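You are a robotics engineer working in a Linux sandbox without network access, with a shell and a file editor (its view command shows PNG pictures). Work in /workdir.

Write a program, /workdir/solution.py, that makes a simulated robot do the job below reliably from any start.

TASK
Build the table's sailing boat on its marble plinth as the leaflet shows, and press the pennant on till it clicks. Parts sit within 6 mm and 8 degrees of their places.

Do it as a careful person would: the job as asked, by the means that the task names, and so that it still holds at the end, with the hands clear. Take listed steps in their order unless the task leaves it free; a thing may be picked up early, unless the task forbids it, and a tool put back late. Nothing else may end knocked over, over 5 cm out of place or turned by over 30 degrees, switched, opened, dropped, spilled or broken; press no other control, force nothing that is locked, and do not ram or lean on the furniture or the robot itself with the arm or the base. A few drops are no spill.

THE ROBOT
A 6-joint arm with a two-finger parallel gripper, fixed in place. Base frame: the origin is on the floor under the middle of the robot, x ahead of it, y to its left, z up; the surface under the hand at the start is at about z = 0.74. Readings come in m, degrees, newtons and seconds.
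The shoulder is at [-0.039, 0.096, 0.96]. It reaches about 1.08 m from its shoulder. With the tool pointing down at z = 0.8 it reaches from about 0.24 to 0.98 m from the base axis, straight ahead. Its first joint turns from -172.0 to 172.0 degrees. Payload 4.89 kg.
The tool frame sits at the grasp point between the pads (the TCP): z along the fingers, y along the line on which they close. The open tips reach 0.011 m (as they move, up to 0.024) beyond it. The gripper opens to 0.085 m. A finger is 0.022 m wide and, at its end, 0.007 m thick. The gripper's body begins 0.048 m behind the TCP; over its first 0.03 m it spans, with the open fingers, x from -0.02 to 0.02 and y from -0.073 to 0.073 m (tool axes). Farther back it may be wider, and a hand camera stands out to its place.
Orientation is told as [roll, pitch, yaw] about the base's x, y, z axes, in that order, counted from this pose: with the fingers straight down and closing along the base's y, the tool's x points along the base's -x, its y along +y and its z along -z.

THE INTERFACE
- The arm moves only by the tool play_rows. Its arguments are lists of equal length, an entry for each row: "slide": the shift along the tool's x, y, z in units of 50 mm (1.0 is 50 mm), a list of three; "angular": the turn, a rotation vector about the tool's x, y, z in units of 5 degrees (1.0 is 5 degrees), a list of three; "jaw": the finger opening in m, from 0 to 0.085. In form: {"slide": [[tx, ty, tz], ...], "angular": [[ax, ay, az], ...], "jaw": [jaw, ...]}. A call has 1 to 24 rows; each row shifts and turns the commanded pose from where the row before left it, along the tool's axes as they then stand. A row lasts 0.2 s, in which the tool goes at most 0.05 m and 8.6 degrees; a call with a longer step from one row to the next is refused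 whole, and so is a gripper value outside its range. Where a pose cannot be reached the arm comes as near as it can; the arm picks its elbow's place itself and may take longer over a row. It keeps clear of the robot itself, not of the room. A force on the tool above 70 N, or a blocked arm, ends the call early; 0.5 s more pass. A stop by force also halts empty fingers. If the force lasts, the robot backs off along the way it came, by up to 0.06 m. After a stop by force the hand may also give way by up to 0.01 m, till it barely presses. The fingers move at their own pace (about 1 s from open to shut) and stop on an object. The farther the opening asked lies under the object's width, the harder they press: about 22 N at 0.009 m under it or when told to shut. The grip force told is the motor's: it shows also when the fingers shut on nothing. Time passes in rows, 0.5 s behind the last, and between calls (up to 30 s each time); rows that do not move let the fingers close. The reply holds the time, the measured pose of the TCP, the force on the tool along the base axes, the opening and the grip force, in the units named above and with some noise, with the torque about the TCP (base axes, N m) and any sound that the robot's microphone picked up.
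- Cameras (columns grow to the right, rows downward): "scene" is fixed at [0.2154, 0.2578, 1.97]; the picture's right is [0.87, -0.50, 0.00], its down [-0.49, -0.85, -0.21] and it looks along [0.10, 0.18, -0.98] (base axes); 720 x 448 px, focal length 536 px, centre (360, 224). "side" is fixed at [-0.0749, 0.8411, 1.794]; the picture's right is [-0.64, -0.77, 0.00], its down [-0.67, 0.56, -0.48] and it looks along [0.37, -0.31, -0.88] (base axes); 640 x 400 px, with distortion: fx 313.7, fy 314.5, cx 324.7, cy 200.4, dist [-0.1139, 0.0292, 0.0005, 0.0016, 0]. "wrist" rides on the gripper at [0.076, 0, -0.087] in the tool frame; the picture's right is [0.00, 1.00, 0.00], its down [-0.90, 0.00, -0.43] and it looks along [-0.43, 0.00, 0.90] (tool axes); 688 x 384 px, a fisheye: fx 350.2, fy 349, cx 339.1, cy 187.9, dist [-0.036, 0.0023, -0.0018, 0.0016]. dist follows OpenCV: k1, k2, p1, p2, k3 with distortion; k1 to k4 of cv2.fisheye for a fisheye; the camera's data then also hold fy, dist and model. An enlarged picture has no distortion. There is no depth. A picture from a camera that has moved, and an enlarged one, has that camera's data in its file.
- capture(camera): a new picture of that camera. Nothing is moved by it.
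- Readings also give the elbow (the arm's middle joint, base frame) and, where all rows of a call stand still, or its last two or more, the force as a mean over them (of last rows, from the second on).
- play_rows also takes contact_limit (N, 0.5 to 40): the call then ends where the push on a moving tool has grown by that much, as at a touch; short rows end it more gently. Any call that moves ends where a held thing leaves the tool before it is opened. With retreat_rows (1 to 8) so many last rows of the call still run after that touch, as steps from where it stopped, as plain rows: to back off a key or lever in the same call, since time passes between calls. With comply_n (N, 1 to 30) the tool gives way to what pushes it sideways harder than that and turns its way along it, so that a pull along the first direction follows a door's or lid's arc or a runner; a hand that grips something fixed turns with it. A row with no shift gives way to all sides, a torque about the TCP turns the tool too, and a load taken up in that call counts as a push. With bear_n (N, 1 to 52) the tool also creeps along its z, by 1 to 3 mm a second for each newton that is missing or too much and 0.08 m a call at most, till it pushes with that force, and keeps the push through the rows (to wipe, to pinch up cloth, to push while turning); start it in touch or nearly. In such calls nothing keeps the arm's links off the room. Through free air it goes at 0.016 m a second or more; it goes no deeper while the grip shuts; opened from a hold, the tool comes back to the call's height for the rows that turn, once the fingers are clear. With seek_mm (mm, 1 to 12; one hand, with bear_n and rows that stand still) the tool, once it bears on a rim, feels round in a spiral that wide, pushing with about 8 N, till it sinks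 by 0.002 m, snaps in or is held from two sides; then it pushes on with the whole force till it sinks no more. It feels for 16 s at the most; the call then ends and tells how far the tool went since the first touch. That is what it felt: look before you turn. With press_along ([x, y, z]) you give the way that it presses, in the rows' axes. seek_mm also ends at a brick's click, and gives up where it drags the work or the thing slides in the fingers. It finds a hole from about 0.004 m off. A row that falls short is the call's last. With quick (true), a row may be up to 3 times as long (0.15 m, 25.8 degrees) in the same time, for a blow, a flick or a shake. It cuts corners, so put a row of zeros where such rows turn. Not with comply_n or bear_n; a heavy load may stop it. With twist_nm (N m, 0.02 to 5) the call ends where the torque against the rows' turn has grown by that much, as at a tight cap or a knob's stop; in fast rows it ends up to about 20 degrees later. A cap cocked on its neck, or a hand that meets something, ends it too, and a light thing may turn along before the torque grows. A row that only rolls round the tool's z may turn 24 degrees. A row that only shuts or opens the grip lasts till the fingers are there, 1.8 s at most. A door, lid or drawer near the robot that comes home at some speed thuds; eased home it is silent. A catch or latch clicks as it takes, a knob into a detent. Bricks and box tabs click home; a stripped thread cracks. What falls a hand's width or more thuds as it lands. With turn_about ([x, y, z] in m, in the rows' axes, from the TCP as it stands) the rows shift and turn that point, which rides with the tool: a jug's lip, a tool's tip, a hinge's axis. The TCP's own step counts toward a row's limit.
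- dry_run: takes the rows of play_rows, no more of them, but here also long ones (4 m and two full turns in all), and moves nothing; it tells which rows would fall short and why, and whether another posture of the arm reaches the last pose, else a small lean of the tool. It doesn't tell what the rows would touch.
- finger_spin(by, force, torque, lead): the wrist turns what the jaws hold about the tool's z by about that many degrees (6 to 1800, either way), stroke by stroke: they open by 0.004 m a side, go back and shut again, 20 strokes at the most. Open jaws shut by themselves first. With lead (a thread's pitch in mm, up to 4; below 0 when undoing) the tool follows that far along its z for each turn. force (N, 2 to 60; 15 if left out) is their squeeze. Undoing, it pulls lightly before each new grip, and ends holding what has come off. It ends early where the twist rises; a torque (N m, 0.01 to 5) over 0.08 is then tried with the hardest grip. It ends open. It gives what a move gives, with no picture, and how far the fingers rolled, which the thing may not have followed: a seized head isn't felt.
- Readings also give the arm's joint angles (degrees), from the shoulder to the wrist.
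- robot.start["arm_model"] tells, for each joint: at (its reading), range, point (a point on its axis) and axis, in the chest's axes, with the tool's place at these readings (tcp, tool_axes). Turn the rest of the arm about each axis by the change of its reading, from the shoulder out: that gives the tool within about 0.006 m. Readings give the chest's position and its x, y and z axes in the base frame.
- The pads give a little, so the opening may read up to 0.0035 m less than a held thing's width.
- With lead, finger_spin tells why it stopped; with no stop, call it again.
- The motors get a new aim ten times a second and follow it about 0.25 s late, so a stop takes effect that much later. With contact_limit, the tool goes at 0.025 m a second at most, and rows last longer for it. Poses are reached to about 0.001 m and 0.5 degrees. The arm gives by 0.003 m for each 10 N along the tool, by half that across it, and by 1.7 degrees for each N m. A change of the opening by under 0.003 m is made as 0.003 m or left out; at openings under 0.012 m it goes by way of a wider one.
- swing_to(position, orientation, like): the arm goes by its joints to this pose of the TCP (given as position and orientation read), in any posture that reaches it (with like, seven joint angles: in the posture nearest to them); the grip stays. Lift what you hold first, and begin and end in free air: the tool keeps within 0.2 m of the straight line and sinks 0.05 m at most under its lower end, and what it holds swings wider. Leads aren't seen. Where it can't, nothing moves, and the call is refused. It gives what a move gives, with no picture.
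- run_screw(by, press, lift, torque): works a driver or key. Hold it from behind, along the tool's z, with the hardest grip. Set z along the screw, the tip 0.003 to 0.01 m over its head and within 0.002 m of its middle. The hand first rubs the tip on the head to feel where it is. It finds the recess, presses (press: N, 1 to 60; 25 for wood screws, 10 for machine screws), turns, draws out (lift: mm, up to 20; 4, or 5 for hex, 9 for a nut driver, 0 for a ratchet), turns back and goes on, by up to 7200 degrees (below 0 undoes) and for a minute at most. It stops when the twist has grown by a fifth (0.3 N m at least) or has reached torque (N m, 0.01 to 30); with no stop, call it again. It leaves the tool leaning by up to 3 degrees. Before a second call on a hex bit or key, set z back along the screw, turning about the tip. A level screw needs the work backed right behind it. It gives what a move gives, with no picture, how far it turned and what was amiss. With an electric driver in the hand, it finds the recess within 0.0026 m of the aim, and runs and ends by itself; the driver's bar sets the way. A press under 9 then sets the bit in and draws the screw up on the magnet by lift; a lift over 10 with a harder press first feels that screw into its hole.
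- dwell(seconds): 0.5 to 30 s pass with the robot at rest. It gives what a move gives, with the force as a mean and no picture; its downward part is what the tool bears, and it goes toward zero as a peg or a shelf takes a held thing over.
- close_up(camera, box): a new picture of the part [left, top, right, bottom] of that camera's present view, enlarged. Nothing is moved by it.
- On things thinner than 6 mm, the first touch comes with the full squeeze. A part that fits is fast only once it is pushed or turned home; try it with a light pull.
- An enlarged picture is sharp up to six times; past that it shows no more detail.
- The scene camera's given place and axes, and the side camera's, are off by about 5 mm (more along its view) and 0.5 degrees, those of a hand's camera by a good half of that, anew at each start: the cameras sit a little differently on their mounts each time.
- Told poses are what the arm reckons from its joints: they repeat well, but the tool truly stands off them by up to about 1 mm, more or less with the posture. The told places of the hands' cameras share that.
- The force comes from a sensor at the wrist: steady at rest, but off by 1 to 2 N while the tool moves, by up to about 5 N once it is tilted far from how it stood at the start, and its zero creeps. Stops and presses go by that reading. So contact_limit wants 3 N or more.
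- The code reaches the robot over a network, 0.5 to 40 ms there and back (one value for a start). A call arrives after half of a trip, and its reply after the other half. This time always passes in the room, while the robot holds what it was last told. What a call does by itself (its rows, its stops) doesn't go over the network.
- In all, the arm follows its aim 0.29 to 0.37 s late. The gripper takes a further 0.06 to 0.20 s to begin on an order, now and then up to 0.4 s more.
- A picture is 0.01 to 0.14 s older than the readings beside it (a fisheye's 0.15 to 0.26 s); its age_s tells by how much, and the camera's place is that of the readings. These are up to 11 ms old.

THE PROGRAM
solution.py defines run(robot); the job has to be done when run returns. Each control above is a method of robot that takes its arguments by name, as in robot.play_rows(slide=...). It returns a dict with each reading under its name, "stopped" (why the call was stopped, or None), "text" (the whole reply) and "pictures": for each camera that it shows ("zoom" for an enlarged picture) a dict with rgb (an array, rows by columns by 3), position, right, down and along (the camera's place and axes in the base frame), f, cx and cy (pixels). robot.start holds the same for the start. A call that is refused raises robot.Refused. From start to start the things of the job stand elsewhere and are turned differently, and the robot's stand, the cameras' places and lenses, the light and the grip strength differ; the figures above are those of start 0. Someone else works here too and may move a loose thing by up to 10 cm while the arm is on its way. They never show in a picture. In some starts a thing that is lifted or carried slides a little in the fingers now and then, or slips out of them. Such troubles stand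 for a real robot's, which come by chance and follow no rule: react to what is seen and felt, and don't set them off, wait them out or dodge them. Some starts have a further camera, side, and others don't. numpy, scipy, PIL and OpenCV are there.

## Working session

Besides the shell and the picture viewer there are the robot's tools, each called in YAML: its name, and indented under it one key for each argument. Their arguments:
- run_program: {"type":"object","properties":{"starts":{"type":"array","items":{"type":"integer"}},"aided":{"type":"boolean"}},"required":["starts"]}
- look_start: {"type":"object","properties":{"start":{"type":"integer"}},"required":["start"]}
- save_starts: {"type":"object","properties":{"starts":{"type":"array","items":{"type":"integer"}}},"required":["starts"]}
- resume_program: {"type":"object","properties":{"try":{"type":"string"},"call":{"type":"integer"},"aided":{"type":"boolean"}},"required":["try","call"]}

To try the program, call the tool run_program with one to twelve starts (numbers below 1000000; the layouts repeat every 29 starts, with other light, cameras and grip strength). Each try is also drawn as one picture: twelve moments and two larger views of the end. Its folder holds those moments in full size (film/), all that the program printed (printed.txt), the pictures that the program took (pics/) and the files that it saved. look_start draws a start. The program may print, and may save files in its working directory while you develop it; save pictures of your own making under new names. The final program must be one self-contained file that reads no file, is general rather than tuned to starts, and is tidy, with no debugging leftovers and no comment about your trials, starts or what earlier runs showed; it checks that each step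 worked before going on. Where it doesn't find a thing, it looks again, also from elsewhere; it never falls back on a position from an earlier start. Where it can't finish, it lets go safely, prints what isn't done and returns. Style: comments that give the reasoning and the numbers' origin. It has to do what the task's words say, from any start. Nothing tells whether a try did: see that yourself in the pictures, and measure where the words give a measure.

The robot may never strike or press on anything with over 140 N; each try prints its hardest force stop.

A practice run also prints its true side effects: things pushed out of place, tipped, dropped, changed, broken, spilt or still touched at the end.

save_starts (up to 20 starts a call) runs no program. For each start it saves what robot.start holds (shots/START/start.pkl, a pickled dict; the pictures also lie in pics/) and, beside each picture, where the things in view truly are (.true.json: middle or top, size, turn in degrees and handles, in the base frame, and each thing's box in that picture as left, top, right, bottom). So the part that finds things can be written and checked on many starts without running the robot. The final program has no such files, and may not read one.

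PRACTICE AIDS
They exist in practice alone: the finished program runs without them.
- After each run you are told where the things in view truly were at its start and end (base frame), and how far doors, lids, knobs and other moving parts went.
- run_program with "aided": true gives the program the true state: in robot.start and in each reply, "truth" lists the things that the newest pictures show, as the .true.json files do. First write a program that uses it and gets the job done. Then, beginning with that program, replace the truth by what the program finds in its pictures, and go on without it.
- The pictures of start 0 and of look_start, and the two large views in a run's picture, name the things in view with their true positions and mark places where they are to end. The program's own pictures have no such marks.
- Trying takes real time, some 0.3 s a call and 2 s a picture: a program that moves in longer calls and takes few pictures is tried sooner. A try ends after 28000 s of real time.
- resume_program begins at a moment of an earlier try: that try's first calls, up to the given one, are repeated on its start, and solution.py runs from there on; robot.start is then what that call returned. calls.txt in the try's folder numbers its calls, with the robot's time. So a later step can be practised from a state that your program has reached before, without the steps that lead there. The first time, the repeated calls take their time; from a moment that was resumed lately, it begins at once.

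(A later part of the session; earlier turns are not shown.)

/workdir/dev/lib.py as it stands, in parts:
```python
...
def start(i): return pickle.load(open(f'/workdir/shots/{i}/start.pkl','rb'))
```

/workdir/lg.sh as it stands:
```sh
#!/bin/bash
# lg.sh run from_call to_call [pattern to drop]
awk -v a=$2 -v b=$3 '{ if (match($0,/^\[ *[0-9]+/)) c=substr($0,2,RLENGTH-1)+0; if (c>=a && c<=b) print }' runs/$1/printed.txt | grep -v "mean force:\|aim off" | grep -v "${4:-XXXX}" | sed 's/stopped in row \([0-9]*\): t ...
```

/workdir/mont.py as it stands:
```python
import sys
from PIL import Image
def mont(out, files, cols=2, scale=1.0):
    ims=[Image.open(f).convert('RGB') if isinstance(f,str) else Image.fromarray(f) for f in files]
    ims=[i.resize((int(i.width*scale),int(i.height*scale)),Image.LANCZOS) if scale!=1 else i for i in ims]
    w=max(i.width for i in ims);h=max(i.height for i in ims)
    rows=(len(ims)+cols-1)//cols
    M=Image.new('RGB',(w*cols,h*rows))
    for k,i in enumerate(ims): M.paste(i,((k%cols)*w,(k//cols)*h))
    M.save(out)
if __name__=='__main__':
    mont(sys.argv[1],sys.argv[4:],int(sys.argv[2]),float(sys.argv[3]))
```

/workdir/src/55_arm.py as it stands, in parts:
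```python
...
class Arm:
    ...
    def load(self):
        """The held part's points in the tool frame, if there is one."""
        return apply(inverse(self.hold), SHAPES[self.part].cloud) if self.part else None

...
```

View /workdir/runs/016_start1/film.png

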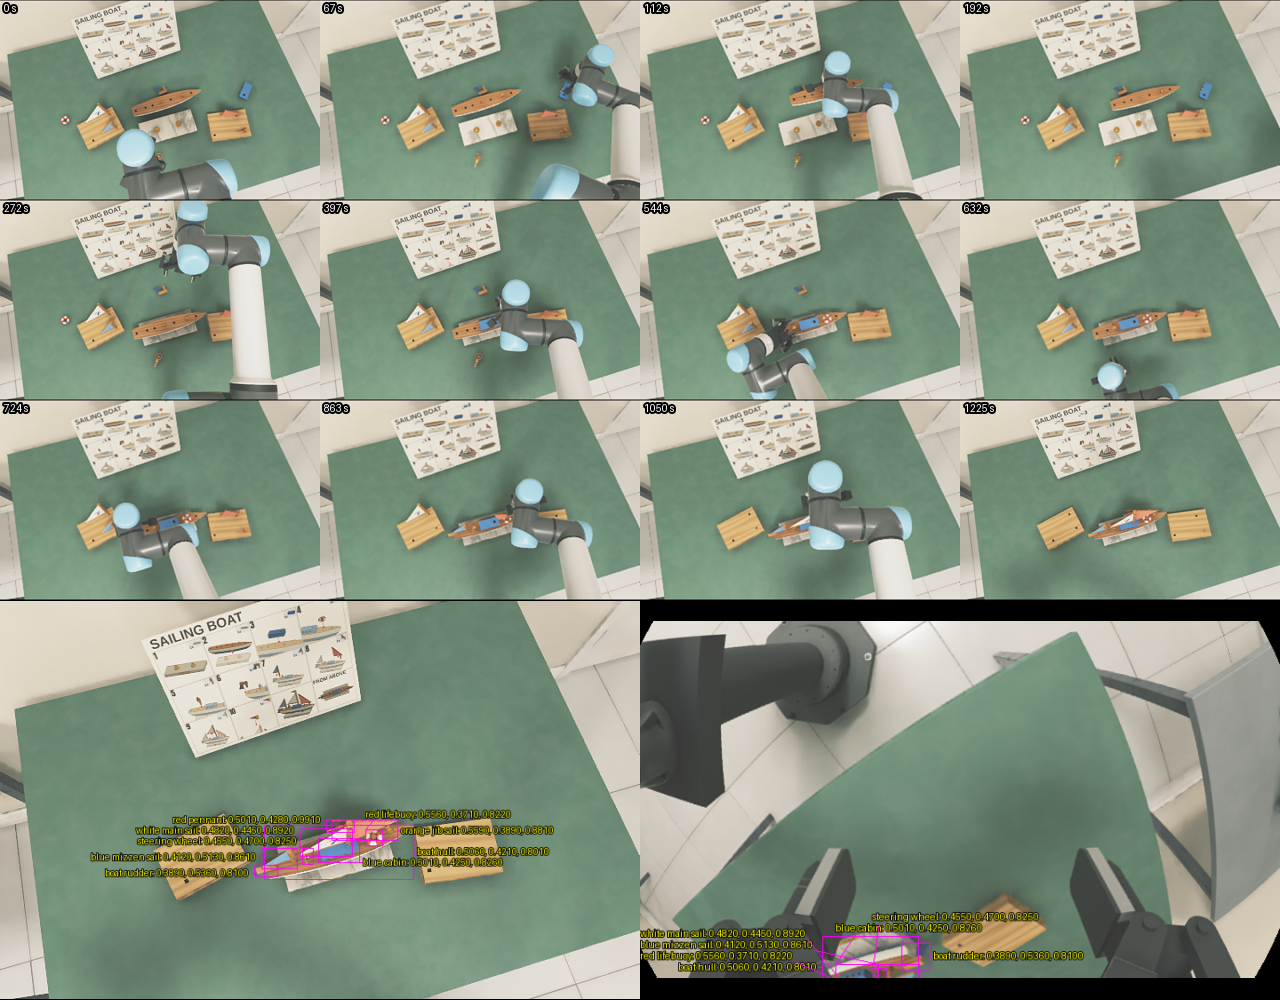

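```bash
cd /workdir; ./lg.sh 016_start1 562 716 "^\[.*\] *\. " | cut -c1-150; grep -n "jib" runs/016_start1/printed.txt | grep fit | head -8 | cut -c1-170
```

```text
[562   819]   fit#168 mizzen q=0.91 moved [0.47 0.07 1.16] [-0.04 -1.81 -0.04] err [-0.32 -0.07  0.67]
[562   819] DONE mizzen [0.47 0.07 1.16] [-0.04 -1.81 -0.04] cpu 64 pics 93
[562   819] build jib
[562   819]  refresh
[563   819]  presence asse 0.50/0.1, asse 0.79/1.0, asse 0.28/0.0
[563   819]  pick jib
[563   819]   route
[563   819]   route -> hull w 0.008 tcp [ 2.25  0.   34.78] z [-0.17  0.   -0.98] 0.3s
[566   825]   fit#169 jib q=0.88 moved [ 0.03  0.17 -0.16] [-0.53 -0.32 -0.4 ] err [-0.22  0.61  0.33]
[574   835]   feel [ 1.23 -0.81  0.51] [684.7 186.5 806.1] 0.0196
[577   839]   feel [ 0.64 -0.14 -0.14] [684.8 186.6 813.8] 0.0081
[579   842]   feel [ 0.91  0.04 -0.1 ] [684.6 186.7 847.8] 0.0081
[579   842]  show
[582   846]   fit#170 jib q=0.70 moved [ 1.04 -0.08 -0.16] [ 0.04 -0.81  0.23] err [-0.26 -0.17  0.85]
[582   846]  show -> True
[582   846]  take_aim
[585   848]   fit#171 jib q=0.00 moved [ 0.06 -0.06 -0.02] [-0.16 -0.02  0.06] err [0.56 0.21 0.64]
[585   848]  take_aim -> False
[585   848]  show
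[588   852]   fit#172 jib q=0.68 moved [-0.07 -0.38  0.08] [-0.4   0.56 -0.5 ] err [ 1.04 -0.62  0.93]
[588   852]   fit#173 jib q=0.61 moved [ 0.04 -0.48  0.21] [-0.17  0.59  0.29] err [ 0.61 -1.24  1.07]
[588   852]   fit#174 jib q=0.66 moved [-0.7  -0.51  5.55] [-0.2   3.94  0.3 ] err [ 2.66 -3.27 -0.05]
[588   852]   fit#175 jib q=0.24 moved [ 1.16 -0.25 -0.56] [-0.32 -0.11 -0.98] err [ 9.   -8.18  5.72]
[588   852]   fit#176 jib q=0.71 moved [ 4.79 -0.51  2.56] [-0.46 -3.57 -0.52] err [ 9.01 -8.68 -1.08]
[588   852]  show -> True
[588   852]  take_aim
[591   855]   fit#177 jib q=0.44 moved [ 0.21  0.05 -0.04] [-0.   -0.11  0.09] err [ 8.24 -8.57  1.07]
[591   855]   fit#178 hull q=0.92 moved [ 0.93  0.31 -0.22] [-0.    0.01  0.02] err [-0.55  0.3  -1.34]
[591   855]  take_aim -> True
[591   855]  lower (0, 0)
[596   860]   feel [ 0.33 -0.03  0.75] [581.5 345.5 880.9] 0.0081
[598   864]   feel [0.26 1.03 1.97] [581.4 345.3 873.1] 0.0081
[601   867]   feel [-0.2   0.48  0.56] [581.1 346.5 873. ] 0.0081
[604   870]   feel [0.1  0.69 1.08] [581.2 346.4 873. ] 0.0081
[607   874]   feel [0.55 0.48 0.31] [580.8 346.9 872.9] 0.0081
[610   877]   feel [0.65 1.19 1.18] [581.  346.8 872.9] 0.0081
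[613   881]   feel [0.8  0.25 0.66] [580.5 347.6 867. ] 0.0081
[616   884]   feel [ 0.45 -0.06  0.13] [580.6 347.7 866.9] 0.0081
[618   887]   feel [ 0.21 -0.01  0.44] [580.7 347.7 866.9] 0.0081
[619   888]  lower -> False
[620   890]  take_aim
[623   892]   fit#179 jib q=0.39 moved [-0.04  0.05  0.04] [0.   0.02 0.04] err [ 8.42 -8.66  1.64]
[623   892]   fit#180 hull q=0.86 moved [0.66 0.87 0.1 ] [-0.   -0.    0.18] err [ 0.53  0.46 -1.24]
[623   892]  take_aim -> True
[623   892]  lower (0, 0)
[628   897]   feel [0.79 0.28 0.28] [581.7 346.3 880.6] 0.0081
[630   901]   feel [0.64 0.77 0.9 ] [581.9 346.1 873. ] 0.0081
[633   904]   feel [0.73 0.72 0.95] [581.9 346.1 873. ] 0.0081
[635   906]   feel [0.85 0.6  0.84] [581.9 346.1 873. ] 0.0081
[637   909]   feel [0.8  0.79 0.87] [581.9 346.1 873. ] 0.0081
[640   912]   feel [1.18 0.84 0.75] [581.4 346.9 872.7] 0.0081
[643   915]   feel [0.55 0.36 0.99] [581.7 346.9 872.7] 0.0081
[645   918]   feel [0.52 0.54 1.47] [581.6 346.9 872.7] 0.0081
[647   920]   feel [0.78 0.89 1.33] [581.7 346.9 872.7] 0.0081
[649   922]  lower -> False
[650   924]  take_aim
[653   926]   fit#181 jib q=0.40 moved [-0.08  0.07  0.05] [ 0.17  0.04 -0.07] err [ 8.24 -8.69  1.51]
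[653   926]   fit#182 hull q=0.87 moved [-0.   -0.05  0.14] [-0.   -0.    0.02] err [ 0.49  0.42 -1.1 ]
[653   926]  take_aim -> True
[653   926]  lower (1, 0)
[658   931]   feel [ 0.61  0.56 -0.12] [582.7 344.5 881. ] 0.0081
[660   935]   feel [-0.17  0.27  1.03] [583.2 344.5 873.3] 0.0081
[663   938]   feel [0.1  0.42 1.42] [582.8 344.2 873.2] 0.0081
[666   941]   feel [0.48 0.59 0.92] [582.4 345.2 873.3] 0.0081
[668   943]   feel [0.37 0.45 1.32] [582.4 345.2 873.3] 0.0081
[670   946]   feel [0.71 0.58 1.37] [582.4 345.2 873.3] 0.0081
[672   948]   feel [0.35 0.63 1.28] [582.5 345.2 873.3] 0.0081
[674   950]   feel [-0.13  0.16  1.27] [582.5 345.2 873.3] 0.0081
[677   954]   feel [0.05 0.73 1.31] [581.6 344.7 873.2] 0.0081
[679   956]  lower -> False
[680   958]  take_aim
[683   960]   fit#183 jib q=0.33 moved [ 0.14  0.03 -0.01] [ 0.04 -0.07 -0.02] err [ 7.98 -7.94  1.45]
[683   960]   fit#184 hull q=0.84 moved [-0.03 -0.07  0.12] [ 0.   -0.   -0.02] err [ 0.42  0.39 -0.98]
[683   960]  take_aim -> True
[683   960]  lower (-1, 0)
[688   965]   feel [0.88 0.1  0.79] [580.8 346.2 881. ] 0.0081
[690   969]   feel [0.3  0.68 1.6 ] [581.1 346.1 872.8] 0.0081
[693   972]   feel [0.33 0.65 2.03] [581.1 346.1 872.8] 0.0081
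[696   975]   feel [-0.15  1.03  2.21] [580.9 346.6 872.7] 0.0081
[699   980]   feel [0.74 1.45 0.46] [580.4 347.5 866.5] 0.0081
[702   983]   feel [0.73 1.52 0.88] [580.4 347.5 866.4] 0.0081
[705   986]   feel [1.05 0.77 1.04] [580.4 347.6 866.4] 0.0081
[708   989]   feel [ 1.22 -0.21  0.87] [580.3 347.9 866.4] 0.0081
[710   992]   feel [0.79 0.4  0.87] [580.4 347.8 866.4] 0.0081
[711   993]  lower -> True
[711   993]  release
[715   997]   fit#185 jib q=0.85 moved [-0.03  0.26 -0.55] [-0.26 -0.48  0.25] err [  9.41  -8.51 -11.32]
[715   997] DONE jib [-0.03  0.26 -0.55] [-0.26 -0.48  0.25] cpu 67 pics 103
[715   997] build main sail
[715   997]  refresh
[716   997]  presence asse 0.59/0.7, asse 0.79/1.0, asse 0.00/0.0
[716   997]  pick main sail
[716   997]   route
[716   997]   route -> hull w 0.011 tcp [ -0.   0. 166.] z [ 0.  0. -1.] 0.4s
45:[ 25    46]  fit#26 jib q=0.83 moved [-0.34 -0.06  0.47] [ 0.38 -1.93  0.17] err [-0.78 -0.18  0.65]
586:[566   825]   fit#169 jib q=0.88 moved [ 0.03  0.17 -0.16] [-0.53 -0.32 -0.4 ] err [-0.22  0.61  0.33]
593:[582   846]   fit#170 jib q=0.70 moved [ 1.04 -0.08 -0.16] [ 0.04 -0.81  0.23] err [-0.26 -0.17  0.85]
596:[585   848]   fit#171 jib q=0.00 moved [ 0.06 -0.06 -0.02] [-0.16 -0.02  0.06] err [0.56 0.21 0.64]
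599:[588   852]   fit#172 jib q=0.68 moved [-0.07 -0.38  0.08] [-0.4   0.56 -0.5 ] err [ 1.04 -0.62  0.93]
600:[588   852]   fit#173 jib q=0.61 moved [ 0.04 -0.48  0.21] [-0.17  0.59  0.29] err [ 0.61 -1.24  1.07]
601:[588   852]   fit#174 jib q=0.66 moved [-0.7  -0.51  5.55] [-0.2   3.94  0.3 ] err [ 2.66 -3.27 -0.05]
602:[588   852]   fit#175 jib q=0.24 moved [ 1.16 -0.25 -0.56] [-0.32 -0.11 -0.98] err [ 9.   -8.18  5.72]
```

```bash
cd /workdir; ls runs/016_start1/pics | tail -16; python mont.py v/a.png 3 0.6 runs/016_start1/f169_jib.jpg runs/016_start1/f170_jib.jpg runs/016_start1/f171_jib.jpg runs/016_start1/f185_jib.jpg runs/016_start1/f190*.jpg runs/016_start1/f201*.jpg; sed -n 701,728p runs/016_start1/printed.txt | cut -c1-160
```

```text
798_scene.json
798_scene.png
802_zoom.json
802_zoom.png
818_zoom.json
818_zoom.png
821_zoom.json
821_zoom.png
848_zoom.json
848_zoom.png
871_zoom.json
871_zoom.png
894_zoom.json
894_zoom.png
946_zoom.json
946_zoom.png
[715   997] build main sail
[715   997]  refresh
[716   997]  presence asse 0.59/0.7, asse 0.79/1.0, asse 0.00/0.0
[716   997]  pick main sail
[716   997]   route
[716   997]   route -> hull w 0.011 tcp [ -0.   0. 166.] z [ 0.  0. -1.] 0.4s
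[719  1003]   fit#186 main sail q=0.86 moved [ 0.14 -0.63  0.54] [ 0.06  0.05 -0.05] err [-0.29  0.57  0.83]
[721  1006]   . 8 5 [416.4 683.2 948.7] F [0.9, -0.1, 0.2] w 0.0227 
[722  1008]   . 7 5 [416.6 683.2 936.6] F [0.1, -0.1, 0.8] w 0.0227 
[726  1012]   feel [0.92 0.32 0.4 ] [416.2 682.5 936.6] 0.0227
[729  1016]   feel [ 0.41  0.22 -0.85] [416.  682.4 944.1] 0.0108
[731  1019]   feel [ 0.65  0.54 -0.49] [416.  682.2 978.5] 0.0108
[731  1019]  show
[734  1024]   fit#187 main sail q=0.89 moved [ 1.95 -0.5  -0.31] [-0.06 -0.44  5.97] err [-0.1  -0.32  0.11]
[734  1024]  show -> True
[734  1024]  take_aim
[737  1027]   fit#188 main sail q=0.88 moved [-0.22  0.36  0.08] [ 0.07  0.09 -0.01] err [ 0.5  -0.34  0.83]
[737  1027]   fit#189 hull q=0.94 moved [-0.19 -0.22  0.42] [0.   0.   0.03] err [ 0.13 -0.63 -0.55]
[737  1027]  take_aim -> True
[737  1027]  lower (0, 0)
[742  1032]   feel [1.28 0.6  0.49] [ 516.8  410.2 1026.6] 0.0108
[743  1038]   . 24 3.5 [ 517.   410.4 1002.8] F [0.1, 0.3, 0.5] w 0.0108 
[744  1043]   . 23 3.5 [517.2 410.3 982.4] F [0.6, -0.2, 1.2] w 0.0108 stopped in row 23: the force on the tool changed by as much as was asked; the commanded p
[745  1044]   feel [ 0.66 -0.04  0.8 ] [517.2 410.3 982.5] 0.0108
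[746  1045]  lower -> True
[746  1045]  release
[750  1050]   fit#190 main sail q=0.82 moved [-0.27 -0.45 -0.13] [-0.12 -2.02  1.17] err [ 0.08 -1.41 -0.36]
[750  1050] DONE main sail [-0.27 -0.45 -0.13] [-0.12 -2.02  1.17] cpu 68 pics 108
```

View /workdir/v/a.png

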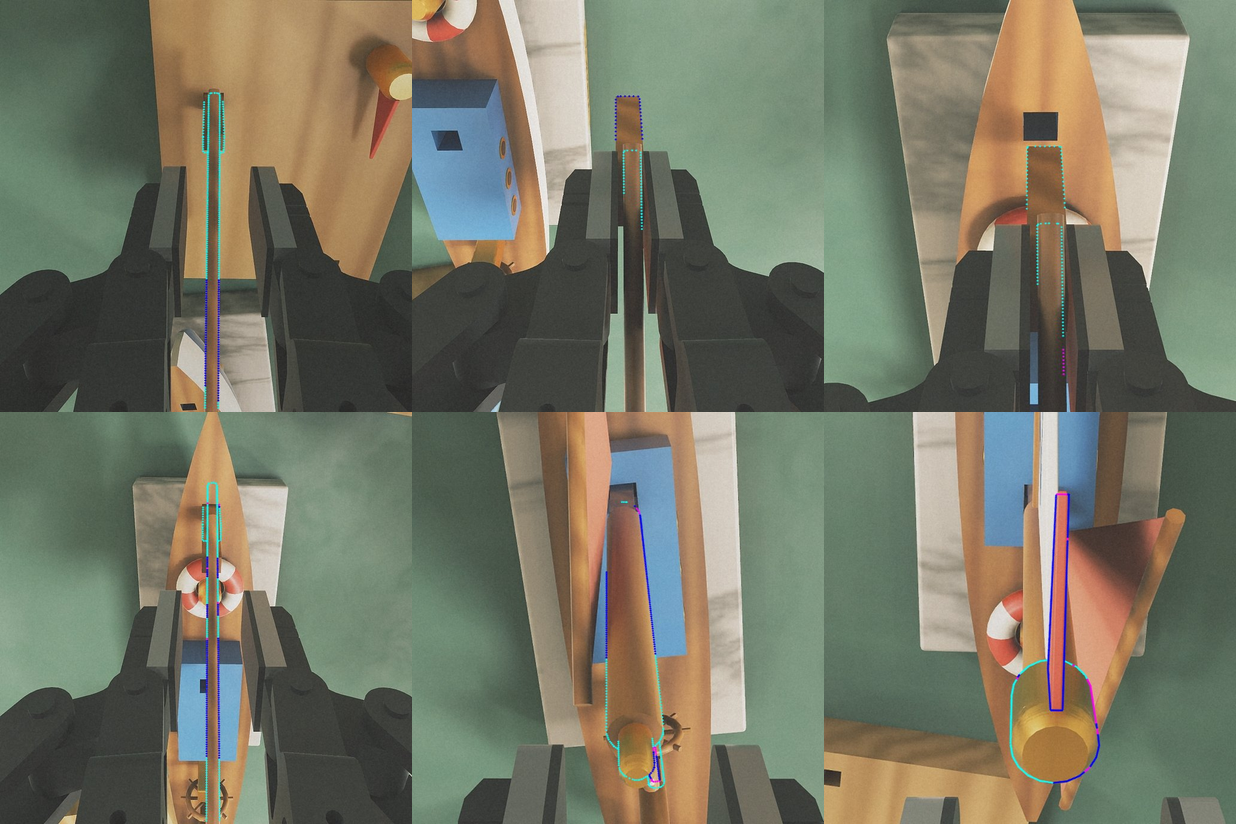

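```bash
cd /workdir; ./lg.sh 016_start1 505 562 "^\[.*\] *\. " | cut -c1-150; ./lg.sh 016_start1 41 100 "^\[.*\] *\. " | cut -c1-150;  ./lg.sh 016_start1 750 880 "^\[.*\] *\. \|feel" | cut -c1-150; python - <<'E'
import json
d=json.load(open('shots/3/pics/000_scene.true.json')) if False else None
import glob
print(glob.glob('shots/3/*'),glob.glob('shots/3/pics/*'))
E
```

```text
[505   751]   fit#161 rudder q=0.97 moved [0.64 0.52 0.71] [-0.11 -0.2  -0.57] err [-0.88  0.42 -0.76]
[505   751] DONE rudder [0.64 0.52 0.71] [-0.11 -0.2  -0.57] cpu 62 pics 86
[505   751] build mizzen
[505   751]  refresh
[506   751]  presence asse 0.61/0.0, asse 0.80/0.6, asse 0.76/1.0
[506   751]  pick mizzen
[506   751]   route
[506   751]   route -> hull w 0.011 tcp [  5.99  -1.6  114.11] z [-0.17  0.04 -0.98] 0.8s
[509   755]   fit#162 mizzen q=0.92 moved [ 0.43 -0.33 -0.09] [-0.19  0.19  0.04] err [0.26 0.4  0.32]
[517   766]   feel [1.22 0.4  0.34] [387.  615.4 884.1] 0.0241
[520   769]   feel [ 1.83 -0.39 -0.47] [387.1 615.2 892.4] 0.0104
[522   773]   feel [ 1.66 -0.24 -0.78] [387.  615.5 925.7] 0.0104
[522   773]  show
[525   776]   fit#163 mizzen q=0.82 moved [ 4.95 -2.08 -2.65] [-0.96 -3.06  1.56] err [-0.83 -1.12  6.25]
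[525   776]  show -> True
[525   776]  take_aim
[528   779]   fit#164 mizzen q=0.12 moved [ 0.27 -0.33 -0.03] [-0.18 -0.11 -0.06] err [-0.71 -1.49  5.35]
[528   779]  take_aim -> False
[528   779]  show
[531   782]   fit#165 mizzen q=0.91 moved [ 1.26 -0.17 -3.06] [-0.44 -1.64 -1.13] err [-0.22 -0.53  2.56]
[531   782]  show -> True
[531   782]  take_aim
[534   784]   fit#166 mizzen q=0.53 moved [-0.09 -0.04  0.01] [-0.03  0.04 -0.06] err [-0.21 -0.22  2.35]
[534   784]   fit#167 hull q=0.92 moved [ 0.16 -0.02 -0.13] [ 0.  -0.  -0.2] err [-1.42  0.74 -1.12]
[534   784]  take_aim -> True
[534   784]  lower (0, 0)
[539   790]   feel [ 1.52 -0.43  4.92] [439.7 483.6 959.3] 0.0104
[541   796]   feel [ 2.28 -0.13  0.93] [439.4 483.6 937.8] 0.0104
[544   799]   feel [ 2.05 -0.25  1.11] [439.5 483.5 937.8] 0.0104
[547   803]   feel [ 1.37 -0.46  0.89] [440.2 483.9 937.8] 0.0104
[549   805]   feel [ 1.34 -0.51  0.98] [440.3 483.8 937.8] 0.0104
[551   807]   feel [ 1.31 -0.41  0.8 ] [440.3 483.7 937.8] 0.0104
[553   810]   feel [ 1.3  -0.14  0.88] [440.4 483.7 937.8] 0.0104
[555   812]   feel [ 1.28 -0.46  0.72] [440.3 483.8 937.8] 0.0104
[557   814]   feel [ 1.28 -0.37  0.46] [440.3 483.7 937.8] 0.0104
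[558   815]  lower -> True
[558   815]  release
[562   819]   fit#168 mizzen q=0.91 moved [0.47 0.07 1.16] [-0.04 -1.81 -0.04] err [-0.32 -0.07  0.67]
[562   819] DONE mizzen [0.47 0.07 1.16] [-0.04 -1.81 -0.04] cpu 64 pics 93
[562   819] build jib
[562   819]  refresh
[ 41    88]    fit#60 wheel q=0.53 moved [-0.17  0.55  1.06] [5.22 0.06 1.97] err [ 4.77  1.28 -0.47]
[ 41    88]    presence whee 0.48/1.0
[ 41    88]    fit#61 wheel q=0.94 moved [ 0.01 -1.32 -0.74] [-7.48 -0.31 -0.08] err [-0.34  0.75 -0.04]
[ 41    88]    presence whee 0.56/1.0
[ 41    88]    fit#62 wheel q=0.36 moved [ 0.19 -0.22  0.92] [ 0.27 -1.85 -0.16] err [-1.77 -2.    4.1 ]
[ 41    88]    presence whee 0.31/1.0
[ 41    88]    fit#63 wheel q=0.34 moved [-0.84  0.22  0.36] [-0.41 -2.69  0.81] err [-2.55  3.58  4.12]
[ 41    88]    presence whee 0.26/1.0
[ 41    88]    fit#64 wheel q=0.23 moved [0.99 0.09 1.02] [-0.06  0.55 -0.23] err [1.19 2.08 4.12]
[ 41    88]   presence whee 0.11/1.0
[ 41    88]   identify -> True
[ 41    88] build hull
[ 41    88]  refresh
[ 42    88]  presence plin 0.71/0.7, asse 0.76/1.0, asse 0.75/1.0, hull 0.67/1.0, cabi 0.71/1.0, life 0.45/1.0, rudd 0.53/1.0, whee 0.00/0.0
[ 42    88]  pick hull
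[ 42    88]   route
[ 42    88]   route -> plinth w 0.058 tcp [-0.    0.   -3.08] z [ 0.  0. -1.] 1.3s
[ 45    94]   fit#65 hull q=0.96 moved [-0.8  -0.31 -0.16] [-0.03 -0.17 -0.01] err [-0.44  1.03 -0.17]
[ 53   104]   feel [0.62 0.42 0.6 ] [594.5 483.5 782.7] 0.0705
[ 56   108]   feel [ 0.57 -0.11 -2.18] [594.6 483.7 791.3] 0.0572
[ 58   111]   feel [ 0.92 -0.06 -2.08] [594.6 483.5 802.7] 0.0572
[ 58   111]  show
[ 61   113]   fit#66 hull q=0.92 moved [-0.35 -0.14  0.23] [-0.02  0.28 -0.27] err [-1.26  0.84  0.31]
[ 61   113]  show -> True
[ 61   113]  take_aim
[ 64   116]   fit#67 hull q=0.94 moved [-0.13 -0.04 -0.43] [-0.03  0.03  0.  ] err [-0.92  1.4  -0.13]
[ 64   116]   fit#68 plinth q=0.00 moved [0. 0. 0.] [0. 0. 0.] err [-1.6  -0.19  0.32]
[ 64   116]   relocate plinth
[ 64   116]    measure plinth (90, 210) 0.008
[ 70   128]     fit#69 plinth q=0.79 moved [ 0.42 -0.18 -0.34] [-1.06  0.34  0.01] err [-1.03 -0.41 -0.01]
[ 70   128]    measure -> True
[ 70   128]  take_aim -> False
[ 70   128]  show
[ 74   138]   fit#70 hull q=0.73 moved [-0.71 -0.18 -1.5 ] [ 0.46 -0.3   0.21] err [ 1.38 -1.04 -0.42]
[ 74   138]  show -> True
[ 74   138]  take_aim
[ 77   140]   fit#71 hull q=0.76 moved [-0.01 -0.02  0.36] [ 0.12 -0.33 -0.21] err [ 0.71 -1.55 -0.66]
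[ 77   140]   fit#72 plinth q=0.00 moved [0. 0. 0.] [0. 0. 0.] err [-1.03 -0.41 -0.01]
[ 77   140]   relocate plinth
[ 77   140]    measure plinth (90, 210) 0.008
[ 83   152]     fit#73 plinth q=0.89 moved [-0.02 -0.34  0.11] [-0.41  0.24  0.13] err [-1.1  -0.59  0.11]
[ 83   152]    measure -> True
[ 83   152]  take_aim -> False
[ 83   152]  show
[ 87   161]   fit#74 hull q=0.70 moved [-1.01  0.23 -1.52] [-0.01 -1.63  0.23] err [ 3.62 -3.37 -0.95]
[ 87   161]  show -> True
[ 87   161]  take_aim
[ 90   164]   fit#75 hull q=0.73 moved [-0.03 -0.22 -0.17] [ 0.08 -0.18 -0.  ] err [ 3.53 -3.36 -1.15]
[ 90   164]   fit#76 plinth q=0.00 moved [0. 0. 0.] [0. 0. 0.] err [-1.1  -0.59  0.11]
[ 90   164]   relocate plinth
[ 90   164]    measure plinth (90, 210) 0.008
[ 96   176]     fit#77 plinth q=0.90 moved [ 0.07  0.23 -0.01] [-0.12 -0.07 -0.05] err [-0.88 -0.42  0.09]
[ 96   176]    measure -> True
[ 96   176]  take_aim -> False
[ 96   176]  show
[100   185]   fit#78 hull q=0.18 moved [-0.26  0.27 -0.36] [-1.09 -2.58  0.01] err [ 1.26  0.55 78.31]
[100   185]   fit#79 hull q=0.18 moved [-0.29  0.43  0.2 ] [-1.38 -3.04  0.09] err [ 1.38  0.54 78.87]
[100   185]   fit#80 hull q=0.16 moved [-0.33  0.24  0.57] [-2.02  2.43 -0.06] err [ 0.04  1.28 71.26]
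[100   185]   fit#81 hull q=0.05 moved [ 0.4   0.08 -0.01] [-0.22  0.09 -0.13] err [ 1.81  0.04 78.37]
[100   185]   fit#82 hull q=0.06 moved [ 0.48 -0.02  0.23] [ 0.79  0.53 -0.2 ] err [ 1.82  0.18 70.59]
[100   185]   fit#83 hull q=0.02 moved [-0.27  0.13 -0.17] [-0.56 -0.96  0.36] err [ 0.44  1.37 79.07]
[100   185]   fit#84 hull q=0.09 moved [-0.37 -0.03 -0.76] [ 0.65 -1.16 -2.65] err [ 0.35  1.56 70.51]
[100   185]   fit#85 hull q=0.01 moved [-0.22 -0.03 -0.61] [ 0.04 -2.78  0.09] err [ 2.89 -1.08 77.93]
[100   185]   fit#86 hull q=0.03 moved [-0.    0.02 -0.35] [-0.12 -1.04 -0.04] err [ 2.61 -0.89 69.99]
[100   185]   fit#87 hull q=0.16 moved [1.13 0.13 2.46] [-0.4  -1.79 -0.32] err [ 1.99 -0.14 81.3 ]
[100   185]   fit#88 hull q=0.09 moved [-1.86 -0.08  0.4 ] [ 0.56  2.08 -0.46] err [-1.16  3.01 73.95]
[100   185]  show -> False
[100   185]  lay_down
[750  1050]   fit#190 main sail q=0.82 moved [-0.27 -0.45 -0.13] [-0.12 -2.02  1.17] err [ 0.08 -1.41 -0.36]
[750  1050] DONE main sail [-0.27 -0.45 -0.13] [-0.12 -2.02  1.17] cpu 68 pics 108
[750  1050] build pennant
[750  1050]  refresh
[751  1050]  presence asse 0.59/0.3, sail 0.80/1.0, asse 0.00/0.0
[751  1050]  pick pennant
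[751  1050]   route
[751  1050]   route -> main sail w 0.015 tcp [-0.    0.   27.96] z [ 0.  0. -1.] 0.0s
[755  1058]   fit#191 pennant q=0.95 moved [-0.31  0.07 -0.55] [-0.77 -0.86 -0.07] err [-0.05  0.45 -0.48]
[768  1075]  show
[771  1079]   fit#192 pennant q=0.96 moved [-0.22  0.01  1.33] [ 0.24  0.09 -1.3 ] err [-0.69  0.74  0.64]
[771  1079]  show -> True
[771  1079]  take_aim
[774  1081]   fit#193 pennant q=0.94 moved [-0.17  0.1  -0.18] [ 0.03  0.02 -0.07] err [-1.32  0.97  0.29]
[774  1081]   fit#194 main sail q=0.88 moved [-0.23  0.27 -0.01] [-0.12 -0.34 -1.07] err [ 0.52  0.01 -0.68]
[774  1081]  take_aim -> True
[774  1081]  lower (0, 0)
[796  1106]  lower -> False
[797  1108]  take_aim
[800  1110]   fit#195 pennant q=0.94 moved [ 0.01 -0.18 -0.08] [-0.14 -0.    0.03] err [-1.48  0.7   0.26]
[800  1110]   fit#196 main sail q=0.92 moved [-0.16 -0.24  0.04] [ 0.17 -0.16 -0.07] err [-0.04 -0.02 -0.78]
[800  1110]  take_aim -> True
[800  1110]  lower (0, 0)
[819  1132]  lower -> False
[820  1134]  take_aim
[823  1136]   fit#197 pennant q=0.94 moved [ 0.11 -0.08  0.03] [ 0.    0.02 -0.09] err [-1.52  1.27  0.48]
[823  1136]   fit#198 main sail q=0.92 moved [-0.18 -0.1   0.05] [-0.11 -0.2  -0.04] err [-0.3   0.35 -0.92]
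[823  1136]  take_aim -> True
[823  1136]  lower (1, 0)
[842  1158]  lower -> False
[843  1159]  take_aim
[846  1161]   fit#199 pennant q=0.94 moved [-0.14 -0.02  0.  ] [-0.04  0.09  0.  ] err [-1.33  1.42 -0.24]
[846  1161]   fit#200 main sail q=0.90 moved [-0.13  0.11  0.04] [-0.13 -0.11 -0.05] err [-0.27  0.77 -0.97]
[846  1161]  take_aim -> True
[846  1161]  lower (-1, 0)
[868  1189]  lower -> True
[868  1189]  press_till_click
['shots/3/start.pkl', 'shots/3/pics'] ['shots/3/pics/000_wrist.true.json', 'shots/3/pics/000_scene.png', 'shots/3/pics/000_side.true.json', 'shots/3/pics/000_wrist.json', 'shots/3/pics/000_scene.json', 'shots/3/pics/000_scene.true.json', 'shots/3/pics/000_wrist.png', 'shots/3/pics/000_side.json', 'shots/3/pics/000_side.png']
```

```bash
cd /workdir; cat dev/t6.py dev/lib.py; cat shots/3/pics/*scene*.true.json | head -c 2500; echo; for i in 0 1 2 3 4 5 6 7 8 9 10 11 12 13 14 15 16 17 18 19; do python - <<E
import pickle,numpy as np
s=pickle.load(open('shots/$i/start.pkl','rb'));p=s['pictures']['scene']
print($i,np.round(p['position'],2),np.round(p['along'],2),round(p['f']),p['rgb'].shape,list(s['pictures']))
E
done
```

```text
# offline planner test
from lib import *
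W=pickle.load(open('/workdir/dev/worlds.pkl','rb'))
def world(i):
    w=World(); places,w.cloth=W[i]
    for n in ["leaflet","plinth",*SPARE_X,*STEPS]: w.set(n,places[n].copy())
    return w
if __name__=='__main__':
  for i in map(int,sys.argv[1:]):
    w=world(i); print('== start',i); j=np.delete(start(i)['joint angles'],2)
    for name in STEPS:
        for leg in range(4):
            t=time.process_time()
            src=w.berth_now(name)
            P=Planner(w,name)
            try: idx,berth=P.route(src)
            except Trouble as e:
                print('  FAIL',e,round(time.process_time()-t,1)); berth=STEPS[name][0]; w.set(name,w.place_of(berth)); break
            hold,width=P.tools[idx],P.widths[idx]
            g=[P.visit(b,hold,width) for b in (src,berth)]
            lean=[angle_between((w.place_of(b)@hold)[:3,2],-UP) for b in (src,berth)]
            t1=time.process_time()
            a=joints_for(w.place_of(src)@hold@pose((0,0,-APPROACH)))
            p1=Room(w.bodies()).path(j,a,g[0][1])
            a=joints_for(shifted(w.place_of(src)@hold,(src.entry+.02)*UP)); b=joints_for(shifted(w.place_of(berth)@hold,(berth.entry+.012)*UP))
            p2=Room(w.bodies([name])).path(a,b,width,apply(inverse(hold),SHAPES[name].cloud))
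            j=joints_for(w.place_of(berth)@hold@pose((0,0,-APPROACH)))
            print(f'  {name:9s}->{str(berth.carrier):14s} w{width*1000:4.0f} tcp{np.round(hold[:3,3]*1000)} z{np.round(hold[:3,2],2)} lean{np.round(lean)} gaps{[round(x[0]*1000,1) for x in g]} sight {tenon_in_sight(name,hold,width):.2f} rows {p1 and len(p1)} {p2 and len(p2)} t {t1-t:.1f} {time.process_time()-t1:.1f}',flush=True)
            w.set(name,w.place_of(berth))
            if berth in STEPS[name]: break
import sys,pickle,json,time,os,glob
sys.path[:0]=['/workdir','/workdir/dev']
for _f in sorted(glob.glob('/workdir/src/*.py')): exec(compile(open(_f).read(),_f,'exec'))
from mont import mont
np.set_printoptions(precision=3,suppress=True,linewidth=200)
def overlay(pic,bodies,only=None,r=8,im=None,col=(255,0,255)):
    im=np.ascontiguousarray(pic.rgb.astype(np.uint8)) if im is None else im
    for k,(sh,pl) in enumerate(bodies):
        if only is not None and k not in only: continue
        o=Outline(pic,sh,pl,bodies[:k]+bodies[k+1:]+pic.hand)
        for p in o.pixels: cv2.circle(im,tuple(np.round(p*8).astype(int)),r,col,-1,cv2.LINE_AA,3)
    return im
NAMES={'boat hull':'hull','blue cabin':'cabin','red lifebuoy':'lifebuoy','steering wheel':'wheel','boat rudder':'rudder','blue mizzen sail':'mizzen','orange jib sail':'jib','white main sail':'main sail','red pennant':'pennant','sail block':'sail block','fittings block':'fittings block','marble plinth':'plinth','leaflet':'leaflet'}
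def truth(i):
    th={}
    for f in glob.glob(f'/workdir/shots/{i}/pics/*.true.json'):
        for x in json.load(open(f))['things']: th[NAMES.get(x['name'],x['name'])]=x
    return th
def start(i): return pickle.load(open(f'/workdir/shots/{i}/start.pkl','rb'))
{"time_s": 0.0, "things": [{"name": "boat hull", "centre": [0.371, 0.826, 0.771], "size": [0.32, 0.058, 0.062], "yaw": 24.0, "tilt": 0, "foot_top_z": [0.74, 0.802], "box": [309, 135, 436, 171]}, {"name": "blue cabin", "centre": [0.803, 0.624, 0.75], "size": [0.078, 0.036, 0.02], "yaw": -55.0, "tilt": 0, "foot_top_z": [0.74, 0.76], "box": [512, 248, 541, 282]}, {"name": "red lifebuoy", "centre": [0.043, 0.718, 0.745], "size": [0.036, 0.036, 0.011], "yaw": -152.0, "tilt": 0, "foot_top_z": [0.74, 0.751], "box": [232, 162, 246, 176]}, {"name": "steering wheel", "centre": [0.174, 0.539, 0.771], "size": [0.016, 0.032, 0.062], "yaw": 67.0, "tilt": 13, "foot_top_z": [0.737, 0.805], "box": [264, 241, 277, 251]}, {"name": "boat rudder", "centre": [0.441, 0.551, 0.746], "size": [0.054, 0.012, 0.043], "yaw": -42.0, "tilt": 90, "foot_top_z": [0.74, 0.752], "box": [368, 251, 388, 278]}, {"name": "blue mizzen sail", "centre": [0.111, 0.512, 0.816], "size": [0.07, 0.011, 0.137], "yaw": 1.0, "tilt": 1, "foot_top_z": [0.747, 0.885], "box": [227, 248, 244, 253]}, {"name": "orange jib sail", "centre": [0.636, 0.614, 0.83], "size": [0.102, 0.008, 0.165], "yaw": -1.0, "tilt": 2, "foot_top_z": [0.745, 0.914], "box": [446, 245, 486, 260]}, {"name": "white main sail", "centre": [0.09, 0.582, 0.846], "size": [0.106, 0.011, 0.2], "yaw": 1.0, "tilt": 2, "foot_top_z": [0.744, 0.948]}, {"name": "red pennant", "centre": [0.669, 0.543, 0.781], "size": [0.05, 0.015, 0.022], "yaw": -1.0, "tilt": 0, "foot_top_z": [0.77, 0.792], "box": [461, 284, 482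, 291]}, {"name": "sail block", "centre": [0.081, 0.547, 0.755], "size": [0.17, 0.12, 0.03], "yaw": 1.0, "tilt": 0, "foot_top_z": [0.74, 0.77], "box": [221, 235, 273, 267]}, {"name": "marble plinth", "centre": [0.35, 0.655, 0.763], "size": [0.24, 0.1, 0.046], "yaw": 0.0, "tilt": 0, "foot_top_z": [0.74, 0.786], "box": [300, 188, 402, 246]}]}
0 [0.22 0.26 1.97] [ 0.1   0.18 -0.98] 536 (448, 720, 3) ['scene', 'wrist', 'side']
1 [0.3  0.36 1.83] [ 0.25  0.14 -0.96] 558 (448, 720, 3) ['scene', 'wrist', 'side']
2 [0.12 0.52 1.94] [ 0.18 -0.07 -0.98] 410 (448, 720, 3) ['scene', 'wrist', 'side']
3 [0.4  0.51 1.81] [-0.03  0.12 -0.99] 429 (448, 720, 3) ['scene', 'wrist', 'side']
4 [0.52 0.57 1.99] [-0.11 -0.11 -0.99] 415 (448, 720, 3) ['scene', 'wrist', 'side']
5 [0.33 0.27 1.84] [ 0.1   0.07 -0.99] 476 (448, 720, 3) ['scene', 'wrist', 'side']
6 [ 0.39 -0.49  1.74] [ 0.26  0.17 -0.95] 436 (448, 720, 3) ['scene', 'wrist', 'side']
7 [0.51 0.27 1.73] [-0.05  0.27 -0.96] 387 (448, 720, 3) ['scene', 'wrist', 'side']
8 [0.54 0.92 2.14] [-0.18 -0.28 -0.94] 615 (448, 720, 3) ['scene', 'wrist', 'side']
9 [0.34 0.22 1.85] [ 0.12  0.18 -0.98] 533 (448, 720, 3) ['scene', 'wrist', 'side']
10 [0.5  0.17 1.79] [-0.06  0.24 -0.97] 450 (448, 720, 3) ['scene', 'wrist', 'side']
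11 [0.41 0.59 1.87] [-0.05 -0.05 -1.  ] 487 (448, 720, 3) ['scene', 'wrist', 'side']
12 [0.22 0.48 1.82] [ 0.28 -0.1  -0.96] 388 (448, 720, 3) ['scene', 'wrist', 'side']
13 [0.39 0.14 1.81] [ 0.28  0.03 -0.96] 517 (448, 720, 3) ['scene', 'wrist', 'side']
14 [0.49 0.14 1.79] [-0.12  0.39 -0.91] 518 (448, 720, 3) ['scene', 'wrist', 'side']
15 [0.13 0.48 1.85] [ 0.16  0.02 -0.99] 462 (448, 720, 3) ['scene', 'wrist', 'side']
16 [ 0.46 -0.06  1.8 ] [ 0.11 -0.23 -0.97] 413 (448, 720, 3) ['scene', 'wrist', 'side']
17 [0.38 0.32 1.91] [ 0.04  0.18 -0.98] 429 (448, 720, 3) ['scene', 'wrist', 'side']
18 [0.45 0.41 1.89] [ 0.06  0.12 -0.99] 444 (448, 720, 3) ['scene', 'wrist', 'side']
19 [0.56 0.07 2.12] [-0.1   0.33 -0.94] 512 (448, 720, 3) ['scene', 'wrist', 'side']
```

```bash
cd /workdir; grep -n "heard" runs/016_start*/printed.txt | cut -c1-220 | head; ./lg.sh 016_start1 846 880 | cut -c1-140; cat runs/016_start1/pics/946_zoom.json | head -c 600; grep -l '"scene"' runs/*/pics/*zoom.json 2>/dev/null | head -3; ls runs/00*/pics | head -40
```

```text
runs/016_start0/printed.txt:248:[181   288]   . 24  [  81.8  683.1 1087. ] F [-0.3, -0.3, 0.4] w 0.0 heard: thud stopped in row 10: the held thing left the tool; the commanded pose is now the measured one
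runs/016_start1/printed.txt:854:[879  1201]   . 2  [ 511.   417.1 1008.1] F [-1.0, -0.3, 15.2] w 0.0152 heard: snap
[846  1161]   fit#199 pennant q=0.94 moved [-0.14 -0.02  0.  ] [-0.04  0.09  0.  ] err [-1.33  1.42 -0.24]
[846  1161]   fit#200 main sail q=0.90 moved [-0.13  0.11  0.04] [-0.13 -0.11 -0.05] err [-0.27  0.77 -0.97]
[846  1161]  take_aim -> True
[846  1161]  lower (-1, 0)
[851  1166]   feel [ 0.48 -0.28  0.1 ] [ 510.1  417.5 1022.9] 0.0152
[852  1170]   . 18 3.5 [ 510.3  417.2 1009.5] F [0.4, -0.2, 1.4] w 0.0152 TOUCH 18
[853  1171]   feel [ 0.23 -0.28  1.33] [ 510.3  417.2 1009.5] 0.0152
[854  1173]   . 5 3.5 [ 510.3  417.2 1009.5] F [0.5, -0.2, 1.4] w 0.0152 TOUCH 4
[855  1174]   feel [ 0.17 -0.26  1.47] [ 510.3  417.3 1009.5] 0.0152
[856  1175]   . 5 3.5 [ 510.4  417.3 1009.5] F [0.2, 0.1, 1.8] w 0.0152 TOUCH 4
[857  1176]   feel [ 0.16 -0.26  1.52] [ 510.4  417.3 1009.5] 0.0152
[858  1177]   . 5 3.5 [ 510.5  417.4 1009.5] F [0.0, -0.4, 1.9] w 0.0152 TOUCH 4
[859  1178]   feel [ 0.17 -0.24  1.61] [ 510.5  417.4 1009.5] 0.0152
[860  1180]   . 5 3.5 [ 510.6  417.4 1009.5] F [-0.2, 0.1, 1.7] w 0.0152 TOUCH 5
[861  1181]   feel [ 0.02 -0.24  1.54] [ 510.6  417.5 1009.5] 0.0152
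[862  1182]   . 5 3.5 [ 510.7  417.5 1009.5] F [0.1, 0.0, 1.6] w 0.0152 TOUCH 4
[863  1183]   feel [ 0.01 -0.13  1.45] [ 510.7  417.5 1009.5] 0.0152
[864  1185]   . 5 3.5 [ 510.7  417.6 1009.5] F [0.1, -0.2, 1.6] w 0.0152 TOUCH 4
[865  1186]   feel [ 0.06 -0.19  1.42] [ 510.8  417.6 1009.5] 0.0152
[866  1187]   . 5 3.5 [ 510.8  417.6 1009.5] F [0.1, -0.2, 1.6] w 0.0152 TOUCH 4
[867  1188]   feel [ 0.19 -0.19  1.29] [ 510.8  417.6 1009.5] 0.0152
[868  1189]  lower -> True
[868  1189]  press_till_click
[870  1191]   feel [ 0.14 -0.18  3.09] [ 510.8  417.6 1009.4] 0.0152
[871  1192]   . 2  [ 511.3  417.1 1009.1] F [-0.2, 0.2, 7.1] w 0.0152 
[872  1193]   feel [-0.15  0.18  7.05] [ 511.3  417.  1009.1] 0.0152
[873  1194]   . 2  [ 510.9  417.  1009.1] F [-0.5, 0.2, 9.1] w 0.0152 
[874  1195]   feel [-0.34  0.28  9.18] [ 510.9  417.  1009. ] 0.0152
[875  1196]   . 2  [ 511.1  417.3 1009. ] F [-0.3, 0.2, 11.3] w 0.0152 
[876  1198]   feel [-0.39  0.33 11.16] [ 511.1  417.4 1009. ] 0.0152
[877  1199]   . 2  [ 511.1  417.6 1008.8] F [-0.3, 0.4, 14.6] w 0.0152 
[878  1200]   feel [-0.09  0.43 14.9 ] [ 511.2  417.8 1008.9] 0.0152
[879  1201]   . 2  [ 511.   417.1 1008.1] F [-1.0, -0.3, 15.2] w 0.0152 heard: snap
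[880  1202]   feel [-0.89 -0.39 15.18] [ 511.1  417.4 1008.1] 0.0152
{"position": [0.4511, 0.4747, 1.1376], "right": [0.6874, 0.7263, -0.0009], "down": [0.6381, -0.6034, 0.4783], "along": [0.3468, -0.3294, -0.8782], "f": 1566.6, "cx": 352.6, "cy": 467.1, "age_s": 0.202}runs/002_start0/pics:
000_scene.json
000_scene.png
000_side.json
000_side.png
000_wrist.json
000_wrist.png
001_zoom.json
001_zoom.png
002_zoom.json
002_zoom.png
003_zoom.json
003_zoom.png
004_zoom.json
004_zoom.png
005_zoom.json
005_zoom.png
006_zoom.json
006_zoom.png
007_zoom.json
007_zoom.png
008_zoom.json
008_zoom.png
009_zoom.json
009_zoom.png
010_zoom.json
010_zoom.png

runs/003_start0/pics:
000_scene.json
000_scene.png
000_side.json
000_side.png
000_wrist.json
000_wrist.png
004_zoom.json
004_zoom.png
005_wrist.json
005_wrist.png
006_zoom.json
```

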